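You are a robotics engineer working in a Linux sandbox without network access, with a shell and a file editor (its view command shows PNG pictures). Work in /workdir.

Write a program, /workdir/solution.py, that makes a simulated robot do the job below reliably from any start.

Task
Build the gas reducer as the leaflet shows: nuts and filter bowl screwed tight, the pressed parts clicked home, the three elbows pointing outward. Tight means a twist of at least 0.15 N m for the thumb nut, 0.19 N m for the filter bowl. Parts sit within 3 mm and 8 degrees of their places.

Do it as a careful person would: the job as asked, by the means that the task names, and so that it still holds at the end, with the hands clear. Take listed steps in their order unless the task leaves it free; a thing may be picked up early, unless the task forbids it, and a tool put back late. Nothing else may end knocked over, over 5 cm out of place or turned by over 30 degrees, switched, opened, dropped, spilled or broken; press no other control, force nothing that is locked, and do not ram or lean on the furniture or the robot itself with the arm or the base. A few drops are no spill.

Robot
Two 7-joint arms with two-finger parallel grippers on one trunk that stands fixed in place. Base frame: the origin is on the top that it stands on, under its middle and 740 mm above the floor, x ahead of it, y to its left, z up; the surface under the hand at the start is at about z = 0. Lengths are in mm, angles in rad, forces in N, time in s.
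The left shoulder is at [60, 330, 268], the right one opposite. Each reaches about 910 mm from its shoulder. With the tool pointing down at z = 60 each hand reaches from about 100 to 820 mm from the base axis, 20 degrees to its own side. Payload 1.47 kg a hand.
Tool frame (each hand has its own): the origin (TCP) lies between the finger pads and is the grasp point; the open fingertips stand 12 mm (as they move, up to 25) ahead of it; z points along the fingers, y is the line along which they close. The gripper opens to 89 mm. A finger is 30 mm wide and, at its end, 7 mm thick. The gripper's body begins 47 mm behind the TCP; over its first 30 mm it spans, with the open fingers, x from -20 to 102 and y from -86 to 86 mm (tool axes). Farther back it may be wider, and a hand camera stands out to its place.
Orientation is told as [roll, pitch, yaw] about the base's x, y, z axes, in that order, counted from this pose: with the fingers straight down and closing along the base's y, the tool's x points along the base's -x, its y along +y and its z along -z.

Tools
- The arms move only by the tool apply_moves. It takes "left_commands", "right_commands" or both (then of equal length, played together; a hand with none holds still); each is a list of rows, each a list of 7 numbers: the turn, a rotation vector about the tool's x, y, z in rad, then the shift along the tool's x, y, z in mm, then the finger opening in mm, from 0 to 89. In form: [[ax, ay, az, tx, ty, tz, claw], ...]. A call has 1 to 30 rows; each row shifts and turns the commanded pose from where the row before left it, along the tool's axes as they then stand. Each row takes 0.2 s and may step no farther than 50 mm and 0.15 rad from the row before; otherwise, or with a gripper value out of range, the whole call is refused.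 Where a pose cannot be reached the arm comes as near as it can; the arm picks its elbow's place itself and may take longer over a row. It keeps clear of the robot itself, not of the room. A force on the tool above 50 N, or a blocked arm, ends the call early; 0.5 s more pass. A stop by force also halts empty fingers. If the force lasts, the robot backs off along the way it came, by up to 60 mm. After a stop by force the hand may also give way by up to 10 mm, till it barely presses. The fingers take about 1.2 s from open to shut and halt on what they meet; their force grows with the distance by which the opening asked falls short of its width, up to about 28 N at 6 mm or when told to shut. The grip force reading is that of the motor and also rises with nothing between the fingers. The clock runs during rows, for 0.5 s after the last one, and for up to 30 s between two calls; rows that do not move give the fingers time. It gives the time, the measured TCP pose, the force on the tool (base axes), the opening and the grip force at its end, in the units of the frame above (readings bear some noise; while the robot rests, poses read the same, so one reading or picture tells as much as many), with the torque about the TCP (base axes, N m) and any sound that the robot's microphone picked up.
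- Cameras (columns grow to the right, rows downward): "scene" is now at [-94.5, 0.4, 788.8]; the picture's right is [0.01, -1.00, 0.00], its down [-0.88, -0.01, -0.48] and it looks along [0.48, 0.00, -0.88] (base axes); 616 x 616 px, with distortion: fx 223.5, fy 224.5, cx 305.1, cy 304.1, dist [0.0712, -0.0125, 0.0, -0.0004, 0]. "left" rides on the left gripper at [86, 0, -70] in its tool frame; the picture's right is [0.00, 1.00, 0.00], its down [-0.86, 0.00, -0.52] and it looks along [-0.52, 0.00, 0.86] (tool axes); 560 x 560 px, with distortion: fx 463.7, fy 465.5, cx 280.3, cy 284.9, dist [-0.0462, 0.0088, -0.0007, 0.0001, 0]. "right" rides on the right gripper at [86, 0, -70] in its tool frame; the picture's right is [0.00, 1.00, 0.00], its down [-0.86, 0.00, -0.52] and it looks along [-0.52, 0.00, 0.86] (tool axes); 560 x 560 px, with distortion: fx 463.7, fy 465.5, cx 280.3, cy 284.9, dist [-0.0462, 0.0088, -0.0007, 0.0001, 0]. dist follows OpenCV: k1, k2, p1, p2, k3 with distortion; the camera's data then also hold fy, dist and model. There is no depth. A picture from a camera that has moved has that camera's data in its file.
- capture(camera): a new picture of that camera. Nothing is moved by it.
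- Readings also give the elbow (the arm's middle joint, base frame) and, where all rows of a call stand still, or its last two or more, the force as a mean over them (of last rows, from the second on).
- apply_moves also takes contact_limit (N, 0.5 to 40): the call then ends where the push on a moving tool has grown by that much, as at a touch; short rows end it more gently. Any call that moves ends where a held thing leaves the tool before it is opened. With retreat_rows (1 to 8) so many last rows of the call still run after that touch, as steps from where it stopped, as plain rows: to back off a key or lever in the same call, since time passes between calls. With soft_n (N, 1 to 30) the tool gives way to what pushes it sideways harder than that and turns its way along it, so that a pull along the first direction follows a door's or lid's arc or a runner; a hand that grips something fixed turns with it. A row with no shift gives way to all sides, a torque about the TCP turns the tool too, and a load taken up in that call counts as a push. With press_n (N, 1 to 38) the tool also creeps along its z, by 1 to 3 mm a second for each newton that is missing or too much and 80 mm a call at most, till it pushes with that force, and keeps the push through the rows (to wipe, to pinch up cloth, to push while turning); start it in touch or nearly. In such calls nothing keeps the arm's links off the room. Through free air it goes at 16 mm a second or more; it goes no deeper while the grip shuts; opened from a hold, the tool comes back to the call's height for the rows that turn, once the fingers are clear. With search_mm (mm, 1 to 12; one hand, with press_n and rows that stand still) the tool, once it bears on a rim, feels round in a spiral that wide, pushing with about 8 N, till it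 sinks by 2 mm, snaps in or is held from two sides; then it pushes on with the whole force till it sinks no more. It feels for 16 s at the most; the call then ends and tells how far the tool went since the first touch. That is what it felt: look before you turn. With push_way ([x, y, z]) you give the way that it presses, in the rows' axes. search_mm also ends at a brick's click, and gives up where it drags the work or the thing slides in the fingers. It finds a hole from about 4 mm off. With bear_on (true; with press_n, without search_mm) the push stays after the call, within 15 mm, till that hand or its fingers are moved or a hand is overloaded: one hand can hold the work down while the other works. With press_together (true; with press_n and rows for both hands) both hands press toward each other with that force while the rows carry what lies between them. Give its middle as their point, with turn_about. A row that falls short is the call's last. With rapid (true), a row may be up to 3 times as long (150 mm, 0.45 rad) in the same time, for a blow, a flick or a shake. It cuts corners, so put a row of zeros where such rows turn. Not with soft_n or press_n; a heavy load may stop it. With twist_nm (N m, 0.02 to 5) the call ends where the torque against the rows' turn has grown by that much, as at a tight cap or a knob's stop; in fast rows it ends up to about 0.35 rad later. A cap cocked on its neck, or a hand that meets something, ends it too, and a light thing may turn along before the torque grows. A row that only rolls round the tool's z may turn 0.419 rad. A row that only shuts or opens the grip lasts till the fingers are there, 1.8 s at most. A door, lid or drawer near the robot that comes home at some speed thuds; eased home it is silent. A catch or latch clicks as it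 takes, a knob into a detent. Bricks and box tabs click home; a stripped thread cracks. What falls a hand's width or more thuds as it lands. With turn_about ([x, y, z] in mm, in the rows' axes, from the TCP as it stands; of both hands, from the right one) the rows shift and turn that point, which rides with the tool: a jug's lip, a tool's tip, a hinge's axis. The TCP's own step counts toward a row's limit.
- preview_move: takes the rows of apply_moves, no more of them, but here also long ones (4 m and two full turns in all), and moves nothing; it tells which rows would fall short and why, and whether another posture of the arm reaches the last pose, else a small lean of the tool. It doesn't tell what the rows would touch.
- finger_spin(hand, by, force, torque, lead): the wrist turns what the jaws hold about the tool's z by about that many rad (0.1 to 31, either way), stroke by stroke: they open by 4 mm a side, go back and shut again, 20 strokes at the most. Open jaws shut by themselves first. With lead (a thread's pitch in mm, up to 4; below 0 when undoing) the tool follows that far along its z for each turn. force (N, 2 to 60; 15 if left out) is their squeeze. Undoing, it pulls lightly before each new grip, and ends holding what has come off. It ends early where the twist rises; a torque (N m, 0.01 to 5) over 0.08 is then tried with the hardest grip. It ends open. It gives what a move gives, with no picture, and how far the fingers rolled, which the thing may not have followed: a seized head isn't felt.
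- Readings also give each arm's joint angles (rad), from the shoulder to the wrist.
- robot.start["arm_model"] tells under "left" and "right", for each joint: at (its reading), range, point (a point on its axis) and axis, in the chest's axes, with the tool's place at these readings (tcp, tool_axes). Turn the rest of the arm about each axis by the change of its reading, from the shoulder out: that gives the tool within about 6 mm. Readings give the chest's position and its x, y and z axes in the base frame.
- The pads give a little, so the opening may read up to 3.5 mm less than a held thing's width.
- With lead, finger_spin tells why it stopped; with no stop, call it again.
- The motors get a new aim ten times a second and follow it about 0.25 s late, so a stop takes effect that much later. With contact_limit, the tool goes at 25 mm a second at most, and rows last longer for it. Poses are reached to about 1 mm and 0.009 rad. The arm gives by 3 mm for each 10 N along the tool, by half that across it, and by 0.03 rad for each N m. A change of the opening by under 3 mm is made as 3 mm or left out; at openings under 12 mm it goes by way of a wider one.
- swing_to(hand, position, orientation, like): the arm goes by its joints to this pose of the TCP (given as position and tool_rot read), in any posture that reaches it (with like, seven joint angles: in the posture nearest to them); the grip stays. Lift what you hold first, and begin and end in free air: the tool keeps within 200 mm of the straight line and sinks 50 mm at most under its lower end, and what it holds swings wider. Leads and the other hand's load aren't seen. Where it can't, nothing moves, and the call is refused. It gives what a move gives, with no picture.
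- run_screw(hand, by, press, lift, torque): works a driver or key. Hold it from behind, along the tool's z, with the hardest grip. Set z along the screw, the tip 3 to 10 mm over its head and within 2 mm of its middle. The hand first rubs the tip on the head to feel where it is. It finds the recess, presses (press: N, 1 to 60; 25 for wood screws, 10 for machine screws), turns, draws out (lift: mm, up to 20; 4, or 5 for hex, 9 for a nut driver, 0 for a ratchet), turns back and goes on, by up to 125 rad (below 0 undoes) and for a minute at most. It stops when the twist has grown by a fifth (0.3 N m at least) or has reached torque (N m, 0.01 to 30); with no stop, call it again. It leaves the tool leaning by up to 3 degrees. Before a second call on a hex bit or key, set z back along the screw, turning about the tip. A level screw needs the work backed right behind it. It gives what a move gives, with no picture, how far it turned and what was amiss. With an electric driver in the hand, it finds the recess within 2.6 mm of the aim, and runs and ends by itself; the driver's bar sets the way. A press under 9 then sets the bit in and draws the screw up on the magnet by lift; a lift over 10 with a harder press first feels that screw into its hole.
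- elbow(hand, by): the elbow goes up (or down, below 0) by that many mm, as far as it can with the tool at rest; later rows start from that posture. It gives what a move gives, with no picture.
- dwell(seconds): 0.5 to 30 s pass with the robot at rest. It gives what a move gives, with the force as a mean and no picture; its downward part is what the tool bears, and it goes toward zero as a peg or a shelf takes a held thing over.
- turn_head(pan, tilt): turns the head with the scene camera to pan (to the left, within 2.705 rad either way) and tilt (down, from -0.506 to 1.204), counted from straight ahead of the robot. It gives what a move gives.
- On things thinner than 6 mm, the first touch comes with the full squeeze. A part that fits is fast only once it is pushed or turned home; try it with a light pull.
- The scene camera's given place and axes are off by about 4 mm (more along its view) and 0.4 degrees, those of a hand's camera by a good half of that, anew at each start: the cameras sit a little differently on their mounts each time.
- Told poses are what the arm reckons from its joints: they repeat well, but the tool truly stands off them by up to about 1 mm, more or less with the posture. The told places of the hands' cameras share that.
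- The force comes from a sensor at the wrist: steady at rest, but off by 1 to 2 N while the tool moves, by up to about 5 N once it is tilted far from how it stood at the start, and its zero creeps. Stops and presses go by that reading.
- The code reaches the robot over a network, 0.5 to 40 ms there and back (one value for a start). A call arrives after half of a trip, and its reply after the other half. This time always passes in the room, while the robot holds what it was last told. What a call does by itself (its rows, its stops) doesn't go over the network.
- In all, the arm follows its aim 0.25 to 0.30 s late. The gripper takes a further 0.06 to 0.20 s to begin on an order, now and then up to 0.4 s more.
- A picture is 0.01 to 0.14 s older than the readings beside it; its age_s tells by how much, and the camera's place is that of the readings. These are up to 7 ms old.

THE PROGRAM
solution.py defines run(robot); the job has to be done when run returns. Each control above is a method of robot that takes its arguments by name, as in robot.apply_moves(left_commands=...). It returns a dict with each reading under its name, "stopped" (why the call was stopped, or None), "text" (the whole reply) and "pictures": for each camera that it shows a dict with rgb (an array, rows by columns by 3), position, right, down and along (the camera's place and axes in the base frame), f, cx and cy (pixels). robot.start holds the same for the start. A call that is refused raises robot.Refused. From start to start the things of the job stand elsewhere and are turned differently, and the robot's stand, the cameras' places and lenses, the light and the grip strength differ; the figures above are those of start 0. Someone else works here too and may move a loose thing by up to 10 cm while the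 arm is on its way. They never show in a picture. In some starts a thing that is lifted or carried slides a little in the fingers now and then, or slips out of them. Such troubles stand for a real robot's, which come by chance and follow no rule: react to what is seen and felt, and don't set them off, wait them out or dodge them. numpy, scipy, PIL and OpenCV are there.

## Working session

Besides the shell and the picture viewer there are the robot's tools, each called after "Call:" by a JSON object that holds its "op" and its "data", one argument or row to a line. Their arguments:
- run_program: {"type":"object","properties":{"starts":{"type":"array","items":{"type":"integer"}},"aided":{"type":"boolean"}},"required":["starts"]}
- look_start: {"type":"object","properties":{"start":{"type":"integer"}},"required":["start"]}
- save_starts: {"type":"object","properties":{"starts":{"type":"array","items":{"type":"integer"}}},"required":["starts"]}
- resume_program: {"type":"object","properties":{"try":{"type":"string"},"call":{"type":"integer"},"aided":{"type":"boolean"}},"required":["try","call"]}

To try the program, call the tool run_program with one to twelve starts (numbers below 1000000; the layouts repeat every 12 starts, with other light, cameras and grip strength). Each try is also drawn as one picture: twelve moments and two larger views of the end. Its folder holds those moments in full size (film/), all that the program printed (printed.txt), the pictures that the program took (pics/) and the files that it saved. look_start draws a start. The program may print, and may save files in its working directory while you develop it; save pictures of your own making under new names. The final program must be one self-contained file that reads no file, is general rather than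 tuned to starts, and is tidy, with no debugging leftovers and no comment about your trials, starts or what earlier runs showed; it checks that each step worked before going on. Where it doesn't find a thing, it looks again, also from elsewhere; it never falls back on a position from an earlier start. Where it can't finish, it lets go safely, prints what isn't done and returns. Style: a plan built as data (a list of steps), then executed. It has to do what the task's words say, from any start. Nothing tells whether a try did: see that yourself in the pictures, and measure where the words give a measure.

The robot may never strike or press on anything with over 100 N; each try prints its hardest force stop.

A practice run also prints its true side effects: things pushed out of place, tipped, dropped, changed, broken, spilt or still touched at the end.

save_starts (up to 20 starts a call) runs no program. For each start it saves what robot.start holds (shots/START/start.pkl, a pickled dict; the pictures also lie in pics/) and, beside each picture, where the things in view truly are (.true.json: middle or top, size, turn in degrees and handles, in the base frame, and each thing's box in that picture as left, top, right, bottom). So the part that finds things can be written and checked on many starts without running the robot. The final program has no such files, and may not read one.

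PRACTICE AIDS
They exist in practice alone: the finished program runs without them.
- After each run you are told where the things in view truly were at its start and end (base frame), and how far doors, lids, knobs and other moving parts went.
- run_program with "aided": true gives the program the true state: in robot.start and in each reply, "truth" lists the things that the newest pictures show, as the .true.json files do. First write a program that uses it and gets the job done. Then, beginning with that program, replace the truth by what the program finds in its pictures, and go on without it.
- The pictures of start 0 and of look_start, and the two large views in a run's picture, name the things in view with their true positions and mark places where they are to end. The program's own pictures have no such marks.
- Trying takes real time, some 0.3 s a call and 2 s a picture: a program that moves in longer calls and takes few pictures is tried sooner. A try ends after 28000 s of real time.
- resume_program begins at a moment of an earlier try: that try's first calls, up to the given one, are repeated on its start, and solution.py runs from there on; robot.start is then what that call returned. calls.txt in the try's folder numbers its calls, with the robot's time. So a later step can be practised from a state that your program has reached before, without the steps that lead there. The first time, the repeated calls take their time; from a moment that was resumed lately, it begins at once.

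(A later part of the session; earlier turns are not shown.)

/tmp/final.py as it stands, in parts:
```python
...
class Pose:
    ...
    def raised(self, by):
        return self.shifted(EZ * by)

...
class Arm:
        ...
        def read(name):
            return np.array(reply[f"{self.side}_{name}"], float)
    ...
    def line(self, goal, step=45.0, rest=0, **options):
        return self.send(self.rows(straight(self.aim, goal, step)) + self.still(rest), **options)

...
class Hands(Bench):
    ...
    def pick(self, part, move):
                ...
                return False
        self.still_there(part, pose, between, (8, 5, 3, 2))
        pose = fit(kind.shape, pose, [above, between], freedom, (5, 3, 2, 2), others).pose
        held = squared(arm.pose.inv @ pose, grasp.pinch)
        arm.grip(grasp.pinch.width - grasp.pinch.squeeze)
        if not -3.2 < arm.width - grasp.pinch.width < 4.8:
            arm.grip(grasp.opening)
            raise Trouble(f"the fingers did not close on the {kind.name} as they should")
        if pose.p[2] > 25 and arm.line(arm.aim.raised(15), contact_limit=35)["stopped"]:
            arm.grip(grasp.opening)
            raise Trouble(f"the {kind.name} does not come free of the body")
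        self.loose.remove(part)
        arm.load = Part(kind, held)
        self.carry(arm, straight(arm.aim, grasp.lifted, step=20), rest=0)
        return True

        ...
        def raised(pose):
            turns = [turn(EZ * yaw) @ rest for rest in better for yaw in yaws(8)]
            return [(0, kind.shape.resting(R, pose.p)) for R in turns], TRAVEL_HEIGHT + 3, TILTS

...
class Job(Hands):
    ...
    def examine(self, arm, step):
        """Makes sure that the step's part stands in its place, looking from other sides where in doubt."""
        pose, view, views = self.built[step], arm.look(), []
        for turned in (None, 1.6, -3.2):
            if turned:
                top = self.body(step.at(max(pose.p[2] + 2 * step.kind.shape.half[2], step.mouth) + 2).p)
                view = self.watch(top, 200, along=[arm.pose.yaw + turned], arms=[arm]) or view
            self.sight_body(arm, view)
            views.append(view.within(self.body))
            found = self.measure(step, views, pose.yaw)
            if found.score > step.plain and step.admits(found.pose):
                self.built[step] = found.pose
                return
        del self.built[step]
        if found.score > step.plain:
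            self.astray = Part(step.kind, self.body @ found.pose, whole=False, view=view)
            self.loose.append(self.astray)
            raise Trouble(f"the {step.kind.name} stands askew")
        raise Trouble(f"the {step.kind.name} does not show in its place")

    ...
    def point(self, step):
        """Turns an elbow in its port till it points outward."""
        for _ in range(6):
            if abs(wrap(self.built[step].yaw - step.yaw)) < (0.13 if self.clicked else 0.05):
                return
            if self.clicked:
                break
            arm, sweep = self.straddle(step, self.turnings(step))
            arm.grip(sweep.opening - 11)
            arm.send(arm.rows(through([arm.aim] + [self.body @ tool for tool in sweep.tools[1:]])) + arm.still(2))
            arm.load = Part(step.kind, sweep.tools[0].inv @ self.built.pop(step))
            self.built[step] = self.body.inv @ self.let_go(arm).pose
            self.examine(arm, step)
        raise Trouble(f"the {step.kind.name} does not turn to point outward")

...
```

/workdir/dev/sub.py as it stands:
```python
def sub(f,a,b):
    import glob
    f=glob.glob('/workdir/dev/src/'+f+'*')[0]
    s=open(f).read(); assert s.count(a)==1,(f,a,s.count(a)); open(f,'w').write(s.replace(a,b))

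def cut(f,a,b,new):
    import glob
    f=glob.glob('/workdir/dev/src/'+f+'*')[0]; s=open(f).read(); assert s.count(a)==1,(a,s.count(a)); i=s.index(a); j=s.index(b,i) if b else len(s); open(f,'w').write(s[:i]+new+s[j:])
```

```bash
cd /workdir && cat dev/src/40_motion* dev/src/45_plan*
```

```text
# ---------------------------------------------------------------- the hand and what it must not meet

TRAVEL_HEIGHT = 62.0  # over the tallest loose part, wherever it may have been put
SWING_HEIGHT = 240.0  # from here up the arm may go by its joints


class Trouble(Exception):
    """A step did not go as meant; it may be tried again."""


def tip_reach(opening):
    """How far the fingertips stand ahead of the TCP."""
    return float(np.sqrt(55.0 ** 2 - (opening / 2 - 9) ** 2) - 30.0)


@lru_cache(maxsize=64)
def hand_balls(opening):
    """Balls (x, y, z, radius) in the tool frame that outline the hand."""
    tip, half = tip_reach(opening), opening / 2
    balls = []
    for side in (-1, 1):
        balls += [(x, side * (half + 3.3), tip - back, 3.4)
                  for x in np.linspace(-11.8, 11.8, 7) for back in (3.2, 7, 12, 19, 27, 36)]
        balls += [(x, side * (half + 9.8), tip - back, 3.3) for x in (-7, 0, 7) for back in (12, 17, 23, 30, 37)]
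        balls += [(x, side * (half + 11), tip - 47, 7) for x in (-9, 0, 9)]
        balls += [(0, side * (half + out), tip - back, 9) for out, back in ((24, 61), (40, 71), (32, 86))]
    balls += [(0, y, z, r) for z, r, wide in ((-70, 24, 29), (-95, 31, 22), (-125, 38, 10)) for y in (-wide, 0, wide)]
    balls += [(-44, y, z, 15) for y in (-7, 7) for z in (-92, -110)]
    balls += [(95, 0, -85, 20), (72, 0, -102, 12), (52, 0, -115, 12)]
    balls += [(0, 0, -160, 46), (0, 0, -200, 51), (0, 0, -242, 54)]
    return np.array(balls, float)


def placed(balls, *poses):
    return np.vstack([np.c_[pose(balls[:, :3]), balls[:, 3]] for pose in poses])


def clearance(balls, things, enough=20.0):
    """The least gap between the balls and any of the (shape, pose) pairs, counted up to enough."""
    gap = enough
    for shape, pose in things:
        local = (balls[:, :3] - pose.p) @ pose.R
        near = (np.abs(local - shape.middle) - shape.half).max(1) < balls[:, 3] + gap
        if near.any():
            distances, _ = shape.tree.query(local[near], distance_upper_bound=balls[near, 3].max() + gap)
            gap = min(gap, float((distances - balls[near, 3]).min()))
    return gap


def lowest(balls):
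    return float((balls[:, 2] - balls[:, 3]).min())


# ---------------------------------------------------------------- arms

def straight(a, b, step=45.0, angle=0.14):
    """Poses from a (left out) to b, each within one row of the one before."""
    about = rotvec(a.R.T @ b.R)
    count = int(max(1, np.ceil(norm(b.p - a.p) / step), np.ceil(norm(about) / angle)))
    return [Pose(a.p + (b.p - a.p) * t, a.R @ turn(about * t)) for t in np.arange(1, count + 1) / count]


def through(poses, **limits):
    return [pose for a, b in zip(poses, poses[1:]) for pose in straight(a, b, **limits)]


class Chain:
    """The arm's kinematics. Like the arm itself, it follows a path with the least joint motion."""

    def __init__(self, model, chest):
        self.zero = np.array(model["at"], float)
        self.range = np.array(model["range"], float)
        self.points = chest(model["point"])
        self.axes = unit(np.array(model["axis"], float) @ chest.R.T)
        self.tool = chest @ Pose(model["tcp"], np.array(model["tool_axes"]).T)
        self.foot = self.points[0] * (1, 1, 0)
        self.neighbour = SHOULDER_ZONE, Pose(self.foot * (1, -1, 0))

    def forward(self, q):
        R, t = np.eye(3), np.zeros(3)
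        points, axes = np.empty((7, 3)), np.empty((7, 3))
        for i in range(7):
            points[i], axes[i] = R @ self.points[i] + t, R @ self.axes[i]
            R = R @ turn(self.axes[i] * (q[i] - self.zero[i]))
            t = points[i] - R @ self.points[i]
        return Pose(t, R) @ self.tool, points, axes

    def solve(self, q, goal, tidy=0):
        """Joints near q that reach the goal; for the first tidy rounds the elbow is also drawn upright."""
        for i in range(tidy + 12):
            tool, points, axes = self.forward(q)
            error = np.r_[(goal.p - tool.p) / 1000, cv2.Rodrigues(goal.R @ tool.R.T)[0].ravel()]
            if i >= tidy and norm(error) < 3e-4:
                return q
            J = np.r_[np.cross(axes, tool.p - points).T / 1000, axes.T]
            wish = -0.3 * q * (0, 0, 1, 0, 0, 0, 0) * (i < tidy)
            step = wish + J.T @ np.linalg.solve(J @ J.T + 1e-5 * np.eye(6), error - J @ wish)
            q = q + step * min(1.0, 0.5 / max(norm(step), 1e-9))
        return None

    def slack(self, q):
        """How far the joints are from their limits, the arm from stretched, and the wrist from over the shoulder."""
        wrist = self.forward(q)[1][5] - self.foot
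        return min(*(q - self.range[:, 0]), *(self.range[:, 1] - q), q[3] - 0.45, (norm(wrist[:2]) - 100) / 300)

    @staticmethod
    def sprawl(q):
        """How far the elbow lies over to one side, from 0 for upright to 1 for level."""
        return abs(np.sin(q[1]) * np.sin(q[2]))

    def follow(self, q, poses):
        """The joints along a path, or None where it runs into a limit."""
        track, least = [], min(0.04, self.slack(q) - 0.005)
        for pose in poses:
            before, q = q, self.solve(q, pose)
            if q is None or np.abs(q - before).max() > 0.7 or self.slack(q) < least:
                return None
            track.append(q)
        return track

    def keeps_clear(self, track, things):
        balls = []
        for q in track:
            elbow, wrist, flange = self.forward(q)[1][[3, 5, 6]]
            balls += [(*point, 72) for point in np.linspace(elbow, wrist, 5)] + [(*flange, 55)]
        return lowest(np.array(balls)) > 15 and clearance(np.array(balls), things, 6) > 5

    def upright(self, pose):
        """The joints that give the pose with the elbow up, if any do."""
        q = vec(heading(pose((0, 0, -190)) - self.foot), 0.2, 0, 2.0, 0, 1.0, self.polar(pose)[5] - np.pi)
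        q[[0, 6]] *= self.axes[0, 2], -self.axes[0, 2]
        return self.solve(q, pose, tidy=8)

    def reaches(self, pose, things):
        out = pose((0, 0, -190)) - self.foot
        if not 150 < norm(out[:2]) < 730 or clearance(placed(hand_balls(50), pose), [self.neighbour], 3) < 2:
            return False
        q = self.upright(pose)
        return q is not None and self.slack(q) > 0.06 and self.keeps_clear([q], things)

    def polar(self, pose):
        """Radius, bearing and height about the arm's foot; then the tool's lean and roll from that bearing."""
        out = pose.p - self.foot
        bearing = heading(out)
        R = turn(-EZ * bearing) @ pose.R
        lean = swing(-EZ, R[:, 2])
        roll = Pose(R=lean.T @ R).yaw % (2 * np.pi)
        return vec(norm(out[:2]), bearing, out[2], *rotvec(lean)[:2], roll)

    def from_polar(self, values):
        radius, bearing, height, lean_x, lean_y, roll = values
        B = turn(EZ * bearing)
        return Pose(self.foot + B @ vec(radius, 0, height), B @ turn((lean_x, lean_y, 0)) @ attitude(roll))

    def crowding(self, poses):
        """By how much the hand comes nearer to the other arm or to the head's pole than the robot likes."""
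        palms = np.array([pose((15, 0, -90))[:2] for pose in poses])
        posts = ((self.foot[:2] * (1, -1), 215), (np.zeros(2), 150))
        return np.array([max(0.0, room - np.linalg.norm(palms - post, axis=1).min()) for post, room in posts])

    def arcs(self, start, goal, laps):
        """Ways round the arm's foot from start to goal, the low and short ones first."""
        a, b = self.polar(start), self.polar(goal)
        b[5] += 2 * np.pi * laps
        courses = [[a, b]]
        for rise in (0, 50, 110, 200):
            over_a, over_b = a.copy(), b.copy()
            over_a[2] = over_b[2] = max(a[2], b[2]) + rise
            ring = [np.r_[340, over_a[1:]], np.r_[340, over_b[1:]]]
            courses += [[a, over_a, over_b, b], [a, *ring, b], [a, over_a, *ring, over_b, b]]
        for stations in courses:
            poses = [start]
            for u, v in zip(stations, stations[1:]):
                d = v - u
                length = norm((d[0], d[1] * max(u[0], v[0]), d[2]))
                count = int(np.ceil(max(length / 44, norm((d[3], d[4], d[5] + d[1])) / 0.125) - 0.01))
                poses += [self.from_polar(u + d * (i + 1) / count) for i in range(count)]
            yield through(poses) or [goal]


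class Arm:
    def __init__(self, robot, side):
        self.robot, self.side = robot, side
        start = robot.start
        chest = Pose(start["chest position"], np.array(start["chest axes"]).T)
        self.chain = Chain(start["arm_model"][side], chest)
        self.sign = float(np.sign(self.chain.foot[1]))
        self.mount = Mount()
        self.load = None  # the part in the fingers, with its pose in the tool frame
        self.clicks = 0
        self.trail = []  # the last way travelled
        self.note(start)
        self.unloaded = self.force  # the force reading before the last touch
        self.claw = min(89.0, self.width)

    def note(self, reply):
        def read(name):
            return np.array(reply[f"{self.side}_{name}"], float)
        self.pose = Pose(read("position"), Rotation.from_euler("xyz", read("tool_rot")).as_matrix() @ DOWN)
        self.q, self.force, self.width = read("joint angles"), read("wrist_force"), float(read("grip_width"))
        self.aim = self.pose  # the commanded pose, from which rows count
        heard, stopped = reply["text"].partition("heard:")[2].partition("\n")[0], reply.get("stopped") or ""
        self.clicks += "snap" in heard or "click" in heard
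        self.overloaded = "passed its limit" in stopped
        if "left the tool" in stopped:
            self.load = None
        return reply

    def rows(self, poses):
        steps = [a.inv @ b for a, b in zip([self.aim] + poses, poses)]
        return [[*map(float, rotvec(step.R)), *map(float, step.p), float(self.claw)] for step in steps]

    def send(self, rows, **options):
        for i in range(0, len(rows), 30):
            aim, batch = self.aim, rows[i:i + 30]
            for row in batch:
                aim = aim @ Pose(row[3:6], turn(row[:3]))
            reply = self.note(self.robot.apply_moves(**{f"{self.side}_commands": batch}, **options))
            if reply["stopped"] or "out of reach" in reply["text"]:
                break
            if np.any([row[:6] for row in batch[-2:]]):
                self.aim = aim
        return reply

    def still(self, count):
        return [[0.0] * 6 + [float(self.claw)]] * count

    def line(self, goal, step=45.0, rest=0, **options):
        return self.send(self.rows(straight(self.aim, goal, step)) + self.still(rest), **options)

    def rise(self, by, rest=0):
        return self.line(self.aim.raised(by), step=15, rest=rest)

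    def feel(self, goal):
        """Creeps toward the goal and tells whether a touch stopped it."""
        self.unloaded = self.force
        return bool(self.line(goal, step=1.2, contact_limit=3)["stopped"])

    def push(self, force):
        """Presses down. The arm gives outward under load, so the push is aimed a little toward its foot."""
        way = unit(0.3 * unit((self.chain.foot - self.pose.p) * (1, 1, 0)) - EZ)
        return self.send(self.still(8), press_n=force, push_way=(way @ self.pose.R).tolist())

    def relax(self):
        """Gives way till the tool bears no more than it did before the touch."""
        for _ in range(6):
            if norm(self.force - self.unloaded) > 1.6 and not self.overloaded:
                self.line(self.aim.shifted((self.force - self.unloaded) * (0.2, 0.2, 0.36)), rest=3)

    def grip(self, opening):
        self.claw = float(np.clip(opening, 0, 89))
        return self.send(self.still(3))

    def look(self):
        picture = self.robot.capture(camera=self.side)["pictures"][self.side]
        return View(picture, self.mount, self.pose, self.width)

    def links(self, with_hand=True):
        """The arm as a row of (shape, pose) pairs."""
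        joints = np.vstack([self.chain.forward(self.q)[1][[1, 2, 3, 5, 6]], self.pose((0, 0, -60))])
        joints = joints if with_hand else joints[:3]
        points = np.r_[joints, spread(joints[:-1], joints[1:], 60)[0]]
        return [(ARM_FOOT, Pose(self.chain.foot))] + [(ARM_LINK, Pose(point)) for point in points]

    def outline(self):
        balls = np.vstack([hand_balls(opening) for opening in {round(self.width), round(max(self.width, self.claw))}])
        return np.r_[balls, placed(self.load.kind.shape.balls, self.load.pose)] if self.load else balls

    def permits(self, *legs):
        """Asks the robot whether it would keep clear of itself on these legs of a path."""
        legs = [leg for leg in legs if leg]
        stride = sum(map(len, legs)) // (30 - len(legs)) + 1
        poses = [pose for leg in legs for pose in leg[::-stride][::-1]]
        try:
            reply = self.robot.preview_move(**{f"{self.side}_commands": self.rows(poses)})
        except self.robot.Refused:
            return False
        return "fall short" not in reply["text"]

    def routes(self, goal, things, then=(), start=None, outline=None):
        """Clear ways to the goal, each with its straight sequel through the poses in then and the last joints."""
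        pose, q = start or (self.aim, self.q)
        outline = self.outline() if outline is None else outline
        ends, things = placed(outline, pose, goal), [*things, self.chain.neighbour]
        room, height = clearance(ends, things, 16) - 1.5, min(lowest(ends) - 2, TRAVEL_HEIGHT)
        onward, crowding = through([goal, *then]), self.chain.crowding([pose, goal]) + 4
        roll = self.chain.polar(goal)[5] - self.chain.polar(pose)[5]
        for laps in (0, -np.sign(roll)):
            for path in self.chain.arcs(pose, goal, laps):
                if (self.chain.crowding(path) > crowding).any():
                    continue
                swept = placed(outline, *through([pose] + path, step=14))
                if lowest(swept) < height or clearance(swept, things, room + 0.1) < room:
                    continue
                track = self.chain.follow(q, path + onward)
                if track and self.chain.keeps_clear(track[::-2], things):
                    yield path, onward, track[-1]
                elif laps:
                    break

    def route(self, goal, things, then=(), tries=12):
        ways = itertools.islice(self.routes(goal, things, then), tries)
        return next((path for path, onward, _ in ways if self.permits(path, onward)), None)

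    def travel(self, path, rest=2):
        self.trail = [self.aim] + path
        reply = self.send(self.rows(path) + self.still(rest))
        if reply["stopped"]:
            raise Trouble(f"the {self.side} arm was stopped: {reply['stopped']}")
        if norm(self.pose.p - path[-1].p) > 12 or norm(rotvec(self.pose.R.T @ path[-1].R)) > 0.08:
            raise Trouble(f"the {self.side} arm fell short")

    def way_back(self, things):
        """The end of the last way travelled, backward, as far as it is clear."""
        if not self.trail:
            return []
        here = int(np.argmin([norm(pose.p - self.aim.p) + 200 * norm(pose.R - self.aim.R) for pose in self.trail]))
        lift, outline = max(0.0, self.aim.p[2] - self.trail[here].p[2]), self.outline()
        path, self.trail = through([self.aim] + [pose.raised(lift) for pose in self.trail[here::-1][:10]]), []
        return list(itertools.takewhile(lambda pose: clearance(placed(outline, pose), things) > 10
                                        and lowest(placed(outline, pose)) > TRAVEL_HEIGHT - 10, path))

    def way_out(self, things):
        """A short straight way toward the open room ahead of the arm."""
        ahead, outline = unit(vec(400, 0.6 * self.chain.foot[1], 350) - self.aim.p), self.outline()
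        room = clearance(placed(outline, self.aim), things, 10) - 1
        for way in (ahead, unit(ahead + EZ), EX, EZ):
            path = straight(self.aim, self.aim.shifted(90 * way), 15)
            if clearance(placed(outline, *path), things, 10) > room and self.permits(path):
                return path
        return []

    @property
    def drift(self):
        """How far the joints have strayed from the posture with the elbow up and the wrist bent down."""
        like = self.chain.upright(self.pose)
        return 0.0 if like is None else np.abs(like - self.q)[:3].max() + 2 * (self.q[5] < -0.3)

    def swing(self, goal):
        """Goes by its joints to the goal and into that posture, if the robot finds a way."""
        angles = Rotation.from_matrix(goal.R @ DOWN).as_euler("xyz")
        with suppress(self.robot.Refused):
            self.note(self.robot.swing_to(hand=self.side, position=goal.p.tolist(), orientation=angles.tolist(),
                                          like=self.chain.upright(goal).tolist()))


# ---------------------------------------------------------------- the plan

@dataclass(eq=False)
class Step:
    """A part, its place on the body and what is done to it once it is set in. Heights are those of its underside."""
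    kind: Kind
    place: tuple
    mouth: float  # where it first meets its guide on the way down
    seat: float  # where it is home
    proud: float = 0.0  # how far above its seat it stands when it is only set in
    snug: bool = False  # whether it has to be pushed even so far
    leeway: float = 1.3  # how much too high it may be felt without a search for the way in
    bare: str = ""  # a colour that shows only while it is missing, where its place alone has much the same edges
    then: tuple = ()
    yaw: float = 0.0
    pitch: float = 0.0
    torque: float = 0.0

    def at(self, height, yaw=0.0):
        return flat_pose(*self.place, height, self.yaw + yaw)

    def admits(self, pose):
        """Whether a part in this pose is set in as it should be."""
        off, folds = pose.p - self.at(self.seat).p, 0 if "point" in self.then else self.kind.folds
        twist = abs(wrap(pose.yaw - self.yaw, 2 * np.pi / folds)) * self.kind.shape.radius if folds else 0
        return (norm(off[:2]) < 2.5 and -3 < off[2] < self.proud + 2.8 + 2 * self.snug and twist < 3
                and pose.axis[2] > np.cos(0.12))


ATTEMPTS = 8  # at each step
PLAIN = 0.48  # the share of its edges that has to show for a part to count as there
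TORQUE_MARGIN = 1.5
UPRIGHT_ONLY = (PIN, COVER, NUT, CAP)  # set in with the fingers straight down
IN_PORT = dict(mouth=PORT_TOP, seat=PORT_TOP - 9, proud=1.5)

PLAN = [
    Step(BUNG, INLET_PORT, **IN_PORT, snug=True, then=("press",)),
    Step(SENSOR, SENSOR_PORT, **IN_PORT, then=("press",)),
    Step(PIN, VALVE_SEAT, mouth=35.7, seat=30.1, bare="grey"),
    Step(LEVER, FORKS, mouth=52.2, seat=45.4, yaw=np.pi / 2),
    Step(DIAPHRAGM, (0, 0), mouth=RIM_TOP, seat=53.75),
    Step(SPRING, (0, 0), mouth=75.75, seat=57.75),
    Step(SPRING_SEAT, (0, 0), mouth=87.45, seat=82.45),
    Step(COVER, (0, 0), mouth=72.0, seat=59.2),
    *(Step(NUT, stud, mouth=72.0, seat=65.5, proud=5.8, leeway=-3, then=("screw",), pitch=1.0, torque=0.15)
      for stud in STUDS),
    Step(CAP, (0, 0), mouth=112.2, seat=103.1, proud=1.7, then=("press",)),
    Step(ELEMENT, FILTER_POST, mouth=75.5, seat=37.8),
    Step(MAGNET, FILTER_POST, mouth=75.5, seat=63.8),
    Step(BOWL, FILTER_POST, mouth=37.8, seat=32.0, proud=4.3, leeway=4, then=("screw",), pitch=1.5, torque=0.19),
    Step(GAS_ELBOW, GAS_PORT, **IN_PORT, then=("point", "press"), yaw=np.pi),
    *(Step(WATER_ELBOW, port, **IN_PORT, then=("point", "press"), yaw=-np.pi / 2) for port in WATER_PORTS),
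]
```

```bash
cd /workdir && cat dev/src/50_bench*
```

```text
# ---------------------------------------------------------------- looking round

class Bench:
    """Both arms, and what their cameras have found on the table."""

    def __init__(self, robot):
        self.robot = robot
        self.arms = [Arm(robot, side) for side in ("left", "right")]
        self.busy = list(self.arms)
        self.trunk = [(HEAD_POLE, Pose())] + [(FOOT_ZONE, Pose(arm.chain.foot)) for arm in self.arms]
        self.outline = None
        self.fixtures = {}
        self.loose = []
        self.laid_out = []  # the loose parts as they were first found
        self.built = {}  # step: the pose of its part on the body
        self.tried = []  # the (arm, tool pose) pairs already used for the step in work
        self.upset = set()  # the kinds of which a part may have fallen or been knocked over
        self.blocked = []  # where the part in the hand could not be set down

    @property
    def body(self):
        return self.fixtures[BODY]

    def assembly(self, without=None):
        return [(step.kind.shape, self.body @ pose) for step, pose in self.built.items() if step is not without]

    def things(self, without=None):
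        return [*self.trunk, *self.fixtures.items(), *self.assembly(without),
                *(part.thing for part in self.loose if part is not without)]

    def withdraw(self, arm):
        """Lifts the hand, and what it holds, till there is room round it."""
        outline, things = arm.outline(), self.things()
        for rise in range(0, 121, 10):
            balls = placed(outline, arm.aim.raised(rise))
            if lowest(balls) > TRAVEL_HEIGHT - 3 and clearance(balls, things) > 8:
                break
        if rise:
            arm.rise(rise, rest=2)

    def park(self, arm):
        """Brings the arm to its own side with the elbow up, backing out of a tight place first where it has to."""
        self.withdraw(arm)
        for radius, bearing, height in ((430, 0.75, 330), (380, 0.6, 300), (480, 1.0, 280)) * 2:
            home, things = arm.chain.from_polar((radius, bearing * arm.sign, height, 0, 0, np.pi)), self.things()
            path = arm.route(home, things)
            if path:
                arm.travel(path, rest=0)
            if arm.pose.p[2] > SWING_HEIGHT and (arm.drift > 0.8 or not path):
                arm.swing(home)
            if norm(arm.pose.p - home.p) < 15:
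                self.busy = [other for other in self.busy if other is not arm]
                return
            arm.send(arm.rows(arm.way_back(things) or arm.way_out(things)) + arm.still(2), contact_limit=8)
        raise Trouble(f"the {arm.side} arm finds no way to its side")

    def use(self, arm):
        for other in self.busy:
            if other is not arm:
                self.park(other)
        self.busy = [arm]

    def go(self, arm, goal, then=()):
        self.use(arm)
        path = arm.route(goal, self.things(), then, tries=2)
        if path:
            self.tried.append((arm, goal))
            arm.travel(path)
        return bool(path)

    def staleness(self, arm, pose):
        """A price for doing once more what has been tried already."""
        return sum(6 * np.exp(-(norm(pose.p - old.p) / 50) ** 2 - (norm(pose.R - old.R) / 1.3) ** 2)
                   for other, old in self.tried if other is arm)

    def effort(self, arm, pose):
        """A rough price for bringing this arm to the pose."""
        radius = norm((pose((0, 0, -190)) - arm.chain.foot)[:2])
        roll, crowding = arm.chain.polar(pose)[5] - np.pi, sum(arm.chain.crowding([pose]))
        return (max(0, 290 - radius, radius - 540) / 100) ** 2 + (roll / 2.4) ** 4 + crowding / 15

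    def watch(self, point, distance, tilts=(0.0, 0.3, -0.3), along=None, arms=None, without=None):
        """A picture of the point from the handiest viewpoint, if possible looking along the given heading."""
        things = self.things(without)
        options = []
        for arm, yaw, (rank, tilt) in itertools.product(arms or self.arms, yaws(16), enumerate(tilts)):
            goal = viewpoint(point, distance, yaw, tilt)
            price = self.effort(arm, goal) + self.staleness(arm, goal) + rank
            price += (arm not in self.busy) * 0.8 + abs(wrap(yaw - arm.pose.yaw)) / 6
            if along:
                price += 3 * min(abs(wrap(yaw - wanted)) for wanted in along)
            options.append((price, arm, goal))
        for _, arm, goal in sorted(options, key=first):
            balls = placed(hand_balls(89), goal)
            if lowest(balls) < TRAVEL_HEIGHT or clearance(balls, things) < 12 or not arm.chain.reaches(goal, things):
                continue
            if any(shape.hides(pose.inv(goal(LENS_PLACE)), pose.inv([point]))[0] for shape, pose in things):
                continue
            arm.claw = 89.0
            if self.go(arm, goal):
                return arm.look()
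        return None

    def links(self, view):
        return [link for arm in self.arms for link in arm.links(with_hand=arm.mount is not view.mount)]

    def find_fixtures(self):
        """Finds the table, the body, the leaflet and the parts plate with the head's camera."""
        for arm in self.busy:
            self.park(arm)
        for pan in (None, 0.0, 0.5, -0.5):
            if pan is not None:
                self.robot.turn_head(pan=pan, tilt=1.0)
            view = View(self.robot.capture(camera="scene")["pictures"]["scene"], Mount())
            self.outline, self.fixtures = table_outline(view), {}
            for shape, rows in ((BODY, (220, 420)), (LEAFLET, (480, 660)), (BLOCK, (220, 420))):
                if self.outline is not None:
                    scan = Scan(view, self.outline, self.things() + self.links(view))
                    found = scan.locate(shape, [vec(x, y, shape.half[2]) for x in rows for y in range(-500, 501, 200)])
                    dbg('fixture', found.pose.p, round(found.pose.yaw, 2), round(found.score, 2))
                    if found.score > 0.45:
                        self.fixtures[shape] = found.pose
            if len(self.fixtures) == 3:
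                return
        if BODY not in self.fixtures or LEAFLET not in self.fixtures:
            raise Trouble("the reducer's body and its leaflet are not both in sight")

    def calibrate(self, arm):
        """Learns how the hand's camera sits, and where the body is, from pictures of it; returns these."""
        ahead = heading(self.body.p - arm.chain.foot) + np.pi
        views = [self.watch(self.body((0, 0, RIM_TOP)), distance, tilts, [ahead + roll], [arm])
                 for distance, roll, tilts in ((200, 1.6, (0, 0.2)), (300, 0, (LENS_TILT, 0.3, 0)),
                                               (200, -1.6, (-0.2, 0, 0.2)))]
        views = sorted(filter(None, views), key=lambda view: view.pose.p[2])
        if len(views) < 2:
            raise Trouble(f"the {arm.side} camera cannot be brought over the body")
        turns = [turn(EZ * yaw) @ self.body.R for yaw in np.linspace(-0.1, 0.1, 9)]
        scan = Scan(views[-1], self.outline, self.trunk)
        pose = max(scan.placings(BODY, turns, self.body(BODY.middle), 40), key=first)[1]
        pose = fit(BODY, pose, views[-1:], (10, 10, 0, 0, 0, 0.05), (10, 6, 3)).pose
        for reaches in ((12, 8, 5, 3, 2, 2), (24, 18, 12, 8, 5, 3, 2, 2)):
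            arm.mount.error = Pose()
            found = fit(BODY, pose, views, (5, 5, 0.4, 0, 0, 0.03), reaches, mount=arm.mount)
            dbg('calibrate', arm.side, found.pose.p, round(found.score, 2), arm.mount.error.p)
            if found.score > 0.55:
                shift = (found.pose.p - self.body.p) * (1, 1, 0)
                self.fixtures = {shape: pose.shifted(shift) for shape, pose in self.fixtures.items()}
                self.fixtures[BODY] = found.pose
                return views
        raise Trouble(f"the body does not show clearly to the {arm.side} camera")

    def scan(self, view, also=()):
        if BLOCK in self.fixtures and view.sees(self.fixtures[BLOCK](BLOCK.corners)).mean() > 0.6:
            found = fit(BLOCK, self.fixtures[BLOCK], [view], (5, 5, 0, 0, 0, 0.03), (12, 6, 3))
            if found.score > 0.5:
                self.fixtures[BLOCK] = found.pose
        screens = [(HEAD_POLE, Pose()), *self.links(view), (LEAFLET, self.fixtures[LEAFLET])]
        stands = [(shape, pose) for shape, pose in self.fixtures.items() if shape is not LEAFLET]
        return Scan(view, self.outline, screens, [*stands, *self.assembly(), *also])

    def take_in(self, view):
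        """Brings the list of loose parts up to date with a picture, and returns the parts wholly shown in it."""
        scan = self.scan(view)
        fresh = [part for part in scan.parts(list(filter(self.needed, KINDS)))
                 if not self.behind_leaflet(part.middle[None])[0]]
        whole = [part for part in fresh if part.whole]
        self.loose = whole + [part for part in self.loose if not any(map(part.overlaps, whole))
                              and not scan.shows(part.pose(part.kind.shape.balls[:, :3])).all()]
        self.loose += [part for part in fresh if not any(map(part.overlaps, self.loose))]
        dbg('seen', *(f'{p.kind.name}{p.middle[:2].round()}{p.pose.axis[2]:.0f}{"" if p.whole else "?"}' for p in fresh))
        return [part for part in fresh if part in self.loose]

    def behind_leaflet(self, points):
        x, y, _ = self.fixtures[LEAFLET].inv(points).T
        return (x > -5) & (np.abs(y) < 225)

    def survey(self, near, reach, enough, looks=18):
        """Looks the table over from above, from near a point outward, until enough() or all of it is seen."""
        corner, a, _, b = self.outline
        u, v = (np.linspace(0.03, 0.97, int(norm(side - corner) / 20)) for side in (a, b))
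        cells = (corner + u[:, None, None] * (a - corner) + v[:, None] * (b - corner)).reshape(-1, 2)
        cells = np.c_[cells, np.full(len(cells), 15.0)]
        ranges = np.array([np.linalg.norm(cells - pose.p, axis=1) for _, pose in self.trunk])
        cells = cells[(ranges.min(0) > 95) & (ranges[1:].min(0) < 760) & (cells[:, 0] > 0) & ~self.behind_leaflet(cells)
                      & (np.linalg.norm(cells - self.body.p, axis=1) > 90)]
        nearness, unseen = 1 / (1 + (np.linalg.norm(cells - near, axis=1) / reach) ** 4), np.ones(len(cells))
        close = np.linalg.norm(cells[::3, None, :2] - cells[:, :2], axis=2) < 190
        for _ in range(looks):
            if enough() or (close @ unseen).max() < 8:
                return
            weights = nearness * unseen ** 2
            handy = 1 + 2.0 * (cells[::3, 1] * self.busy[0].sign > -60 if self.busy else 0)
            around = close[np.argmax(close @ weights * handy)]
            target = cells[np.linalg.norm(cells - np.average(cells[around], 0, weights[around]), axis=1).argmin()]
            view = self.watch(target, 400, (LENS_TILT, 0.3, 0.0))
            unseen[around] *= 0.4
            if view:
                self.take_in(view)
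                unseen[self.scan(view).shows(cells, margin=22)] = 0

    def inspect(self, part):
        """Looks at a part closely; returns the picture and what shows in it."""
        lengthwise = [heading(part.pose.axis), heading(-part.pose.axis)] if abs(part.pose.axis[2]) < 0.5 else None
        for distance in (205, 270):
            view = self.watch(part.middle, distance, along=None if part.kind.folds else lengthwise, without=part)
            if view:
                self.loose = [other for other in self.loose if other is not part]
                return view, self.take_in(view)
        return None, []

    def hunt(self, kind, point, reach, least):
        """A part of this kind that lies in any way round the point, if one fits with at least this score."""
        views = (self.watch(point + 45 * EZ, 200, (0.2, 0, 0.4), [yaw]) for yaw in yaws(4))
        broad = [other for other in self.loose if other.kind in (COVER, DIAPHRAGM) and other.kind is not kind]
        scans = [self.scan(view, [other.thing for other in broad if other.whole]) for view in views if view]
        if len(scans) < 2:
            return None
        views, fixtures, fits, known = [scan.view for scan in scans], scans[0].fixtures, [], []
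        cells = perches(kind.shape, fixtures, point, reach)
        for other in self.loose:
            in_question = norm(other.middle - point) < 20
            if other.kind is kind and in_question:
                fits.append(refit(kind, other.pose, views, (8, 5, 3, 2), fixtures, rocking=0.03))
            elif other.whole and not (in_question or other in broad or floor_under(other.middle, fixtures)):
                cells = cells[np.linalg.norm(cells - other.middle, axis=1) > other.kind.shape.radius]
                known.append(other.middle)
        found = best_fit([*fits, find_fallen(kind, scans, cells)])
        if found.score < least or any(norm(found.pose(kind.shape.middle) - middle) < 8 for middle in known):
            return None
        part = Part(kind, settled(kind, found, views, fixtures), whole=False)
        part.view = max(scans, key=lambda scan: scan.worth(*part.thing, scan.marks)).view
        self.loose = [part] + [other for other in self.loose if other in broad or not part.overlaps(other)]
        return part

    def hunt_on(self, kind, stands, least):
        """The same on top of and beside the body or the parts plate."""
        parts = (self.hunt(kind, self.fixtures[stand](2 * stand.half * EZ), stand.radius + 10, least)
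                 for stand in stands)
        return next(filter(None, parts), None)

    def needed(self, kind):
        return sum(step.kind is kind and step not in self.built for step in PLAN)

    def at_hand(self, kind):
        return sum(part.kind is kind and part.whole and not floor_under(part.middle, self.fixtures.items())
                   for part in self.loose)

    def lacking(self, kind):
        return self.at_hand(kind) < self.needed(kind)

    def find(self, kind, near):
        """A part of this kind on the table, freshly seen from close by. One that has fallen may look like another."""
        tried, upset = [], kind in self.upset

        def rank(part):
            unmoved = any(other.kind is part.kind is not kind and other.overlaps(part) for other in self.laid_out)
            return upset and unmoved, -part.odds.get(kind, 0), not part.whole, norm(part.middle - near)

        def suspects():
            parts = [part for part in self.loose
                     if (part.odds.get(kind, 0) > 0.6 or upset and self.at_hand(part.kind) > self.needed(part.kind))
                     and sum(norm(part.middle - spot) < 15 for spot in tried) < 1 + (part.kind is kind)]
            return sorted(parts, key=rank)

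        for _ in range(8):
            self.survey(near, 130, suspects)
            if not suspects():
                break
            suspect = suspects()[0]
            near = suspect.middle
            tried.append(near)
            view, parts = self.inspect(suspect)
            close = [part for part in parts if norm(part.middle - near) < 25]
            found = next((part for part in close if part.kind is kind), None)
            if found:
                found.view = view
            if upset and close or found and not kind.usual(found.pose.R):
                found = self.hunt(kind, (found or close[0]).middle, 20, 0.5 if found else 0.62) or found
            if found:
                return found
        return None

    def seek(self, kind, near):
        """A loose part of this kind. One that was lost near the point comes first, as it may lie in the way."""
        stands, close = [stand for stand in (BODY, BLOCK) if stand in self.fixtures], []
        if kind in self.upset:
            self.loose = [part for part in self.loose if part.odds]
            self.survey(near, 130, lambda: not self.lacking(kind), looks=2)
            close = [stand for stand in stands if self.lacking(kind)
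                     and (np.abs(self.fixtures[stand].inv(near)) < stand.half + 130).all()]
        part = self.hunt_on(kind, close, 0.58) or self.find(kind, near) or self.hunt_on(kind, stands, 0.42)
        if not part:
            raise Trouble(f"no {kind.name} is to be seen")
        return part
```

```bash
cd /workdir && cat > /tmp/ed.py <<'EOF'
exec(open('/workdir/dev/sub.py').read())
sub('60', "arm.line(arm.aim.raised(15), contact_limit=35)", "arm.line(arm.aim.raised(40), contact_limit=35)")
sub('70', '''        """Makes sure that the step's part stands in its place, looking from other sides where in doubt."""
''', '''        """Makes sure that the step's part stands in its place, looking from other sides where in doubt. One that
        was heard to snap home is left alone even where the pictures are unclear."""
''')
sub('70', '''        del self.built[step]
''', '''        if self.clicked:
            return
        del self.built[step]
''')
EOF
python3 /tmp/ed.py && python3 dev/final.py /workdir/solution.py && wc -l solution.py && grep -n "dbg\|truth" solution.py | head; diff <(cat dev/src_run43/*.py) <(cat dev/src/*.py)
```

```text
unused __call__
unused __matmul__
2486 lines
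2485 solution.py
1448a1449
>         self.blocked = []  # where the part in the hand could not be set down
1707c1708
<             if upset and close:
---
>             if upset and close or found and not kind.usual(found.pose.R):
1970c1971,1974
<         pose = refit(kind, pose, [above], (3, 2), others).pose
---
>         seen = refit(kind, pose, [above], (3, 2), others)
>         if seen.score < PLAIN and kind not in self.upset:
>             raise Trouble(f"the {kind.name} does not lie as it seemed to")
>         pose = seen.pose
1994c1998
<         if pose.p[2] > 25 and arm.line(arm.aim.raised(15), contact_limit=35)["stopped"]:
---
>         if pose.p[2] > 25 and arm.line(arm.aim.raised(40), contact_limit=35)["stopped"]:
1998c2002
<         arm.load = Part(kind, held)
---
>         arm.load, self.blocked = Part(kind, held), []
2050c2054
<             if all(norm(spot - other) > 90 for other in chosen):
---
>             if all(norm(spot - other) > 90 for other in chosen + self.blocked):
2054a2059
>         """A part that touches early at a second place too hangs lower than was thought, and is let go there."""
2059c2064,2067
<             raise Trouble("something is in the way on the table")
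---
>             self.blocked.append(goal.p)
>             if len(self.blocked) < 2:
>                 raise Trouble("something is in the way on the table")
>             arm.rise(6, rest=2)
2063a2072,2073
>         else:
>             self.withdraw(arm)
2266c2276
<             for force in (5, 10, 15, 20, 25, 30, 35) if step.snug else ():
---
>             for force in (5, 10, 15, 20, 24, 27, 30, 33, 35) if step.snug else ():
2305c2315,2316
<         """Makes sure that the step's part stands in its place, looking from other sides where in doubt."""
---
>         """Makes sure that the step's part stands in its place, looking from other sides where in doubt. One that
>         was heard to snap home is left alone even where the pictures are unclear."""
2316a2328,2329
>         if self.clicked:
>             return
2416c2429
<         for force in (12, 18, 24, 29, 34, 38, 38):
---
>         for force in (12, 17, 21, *range(24, 39, 2), 38):
```

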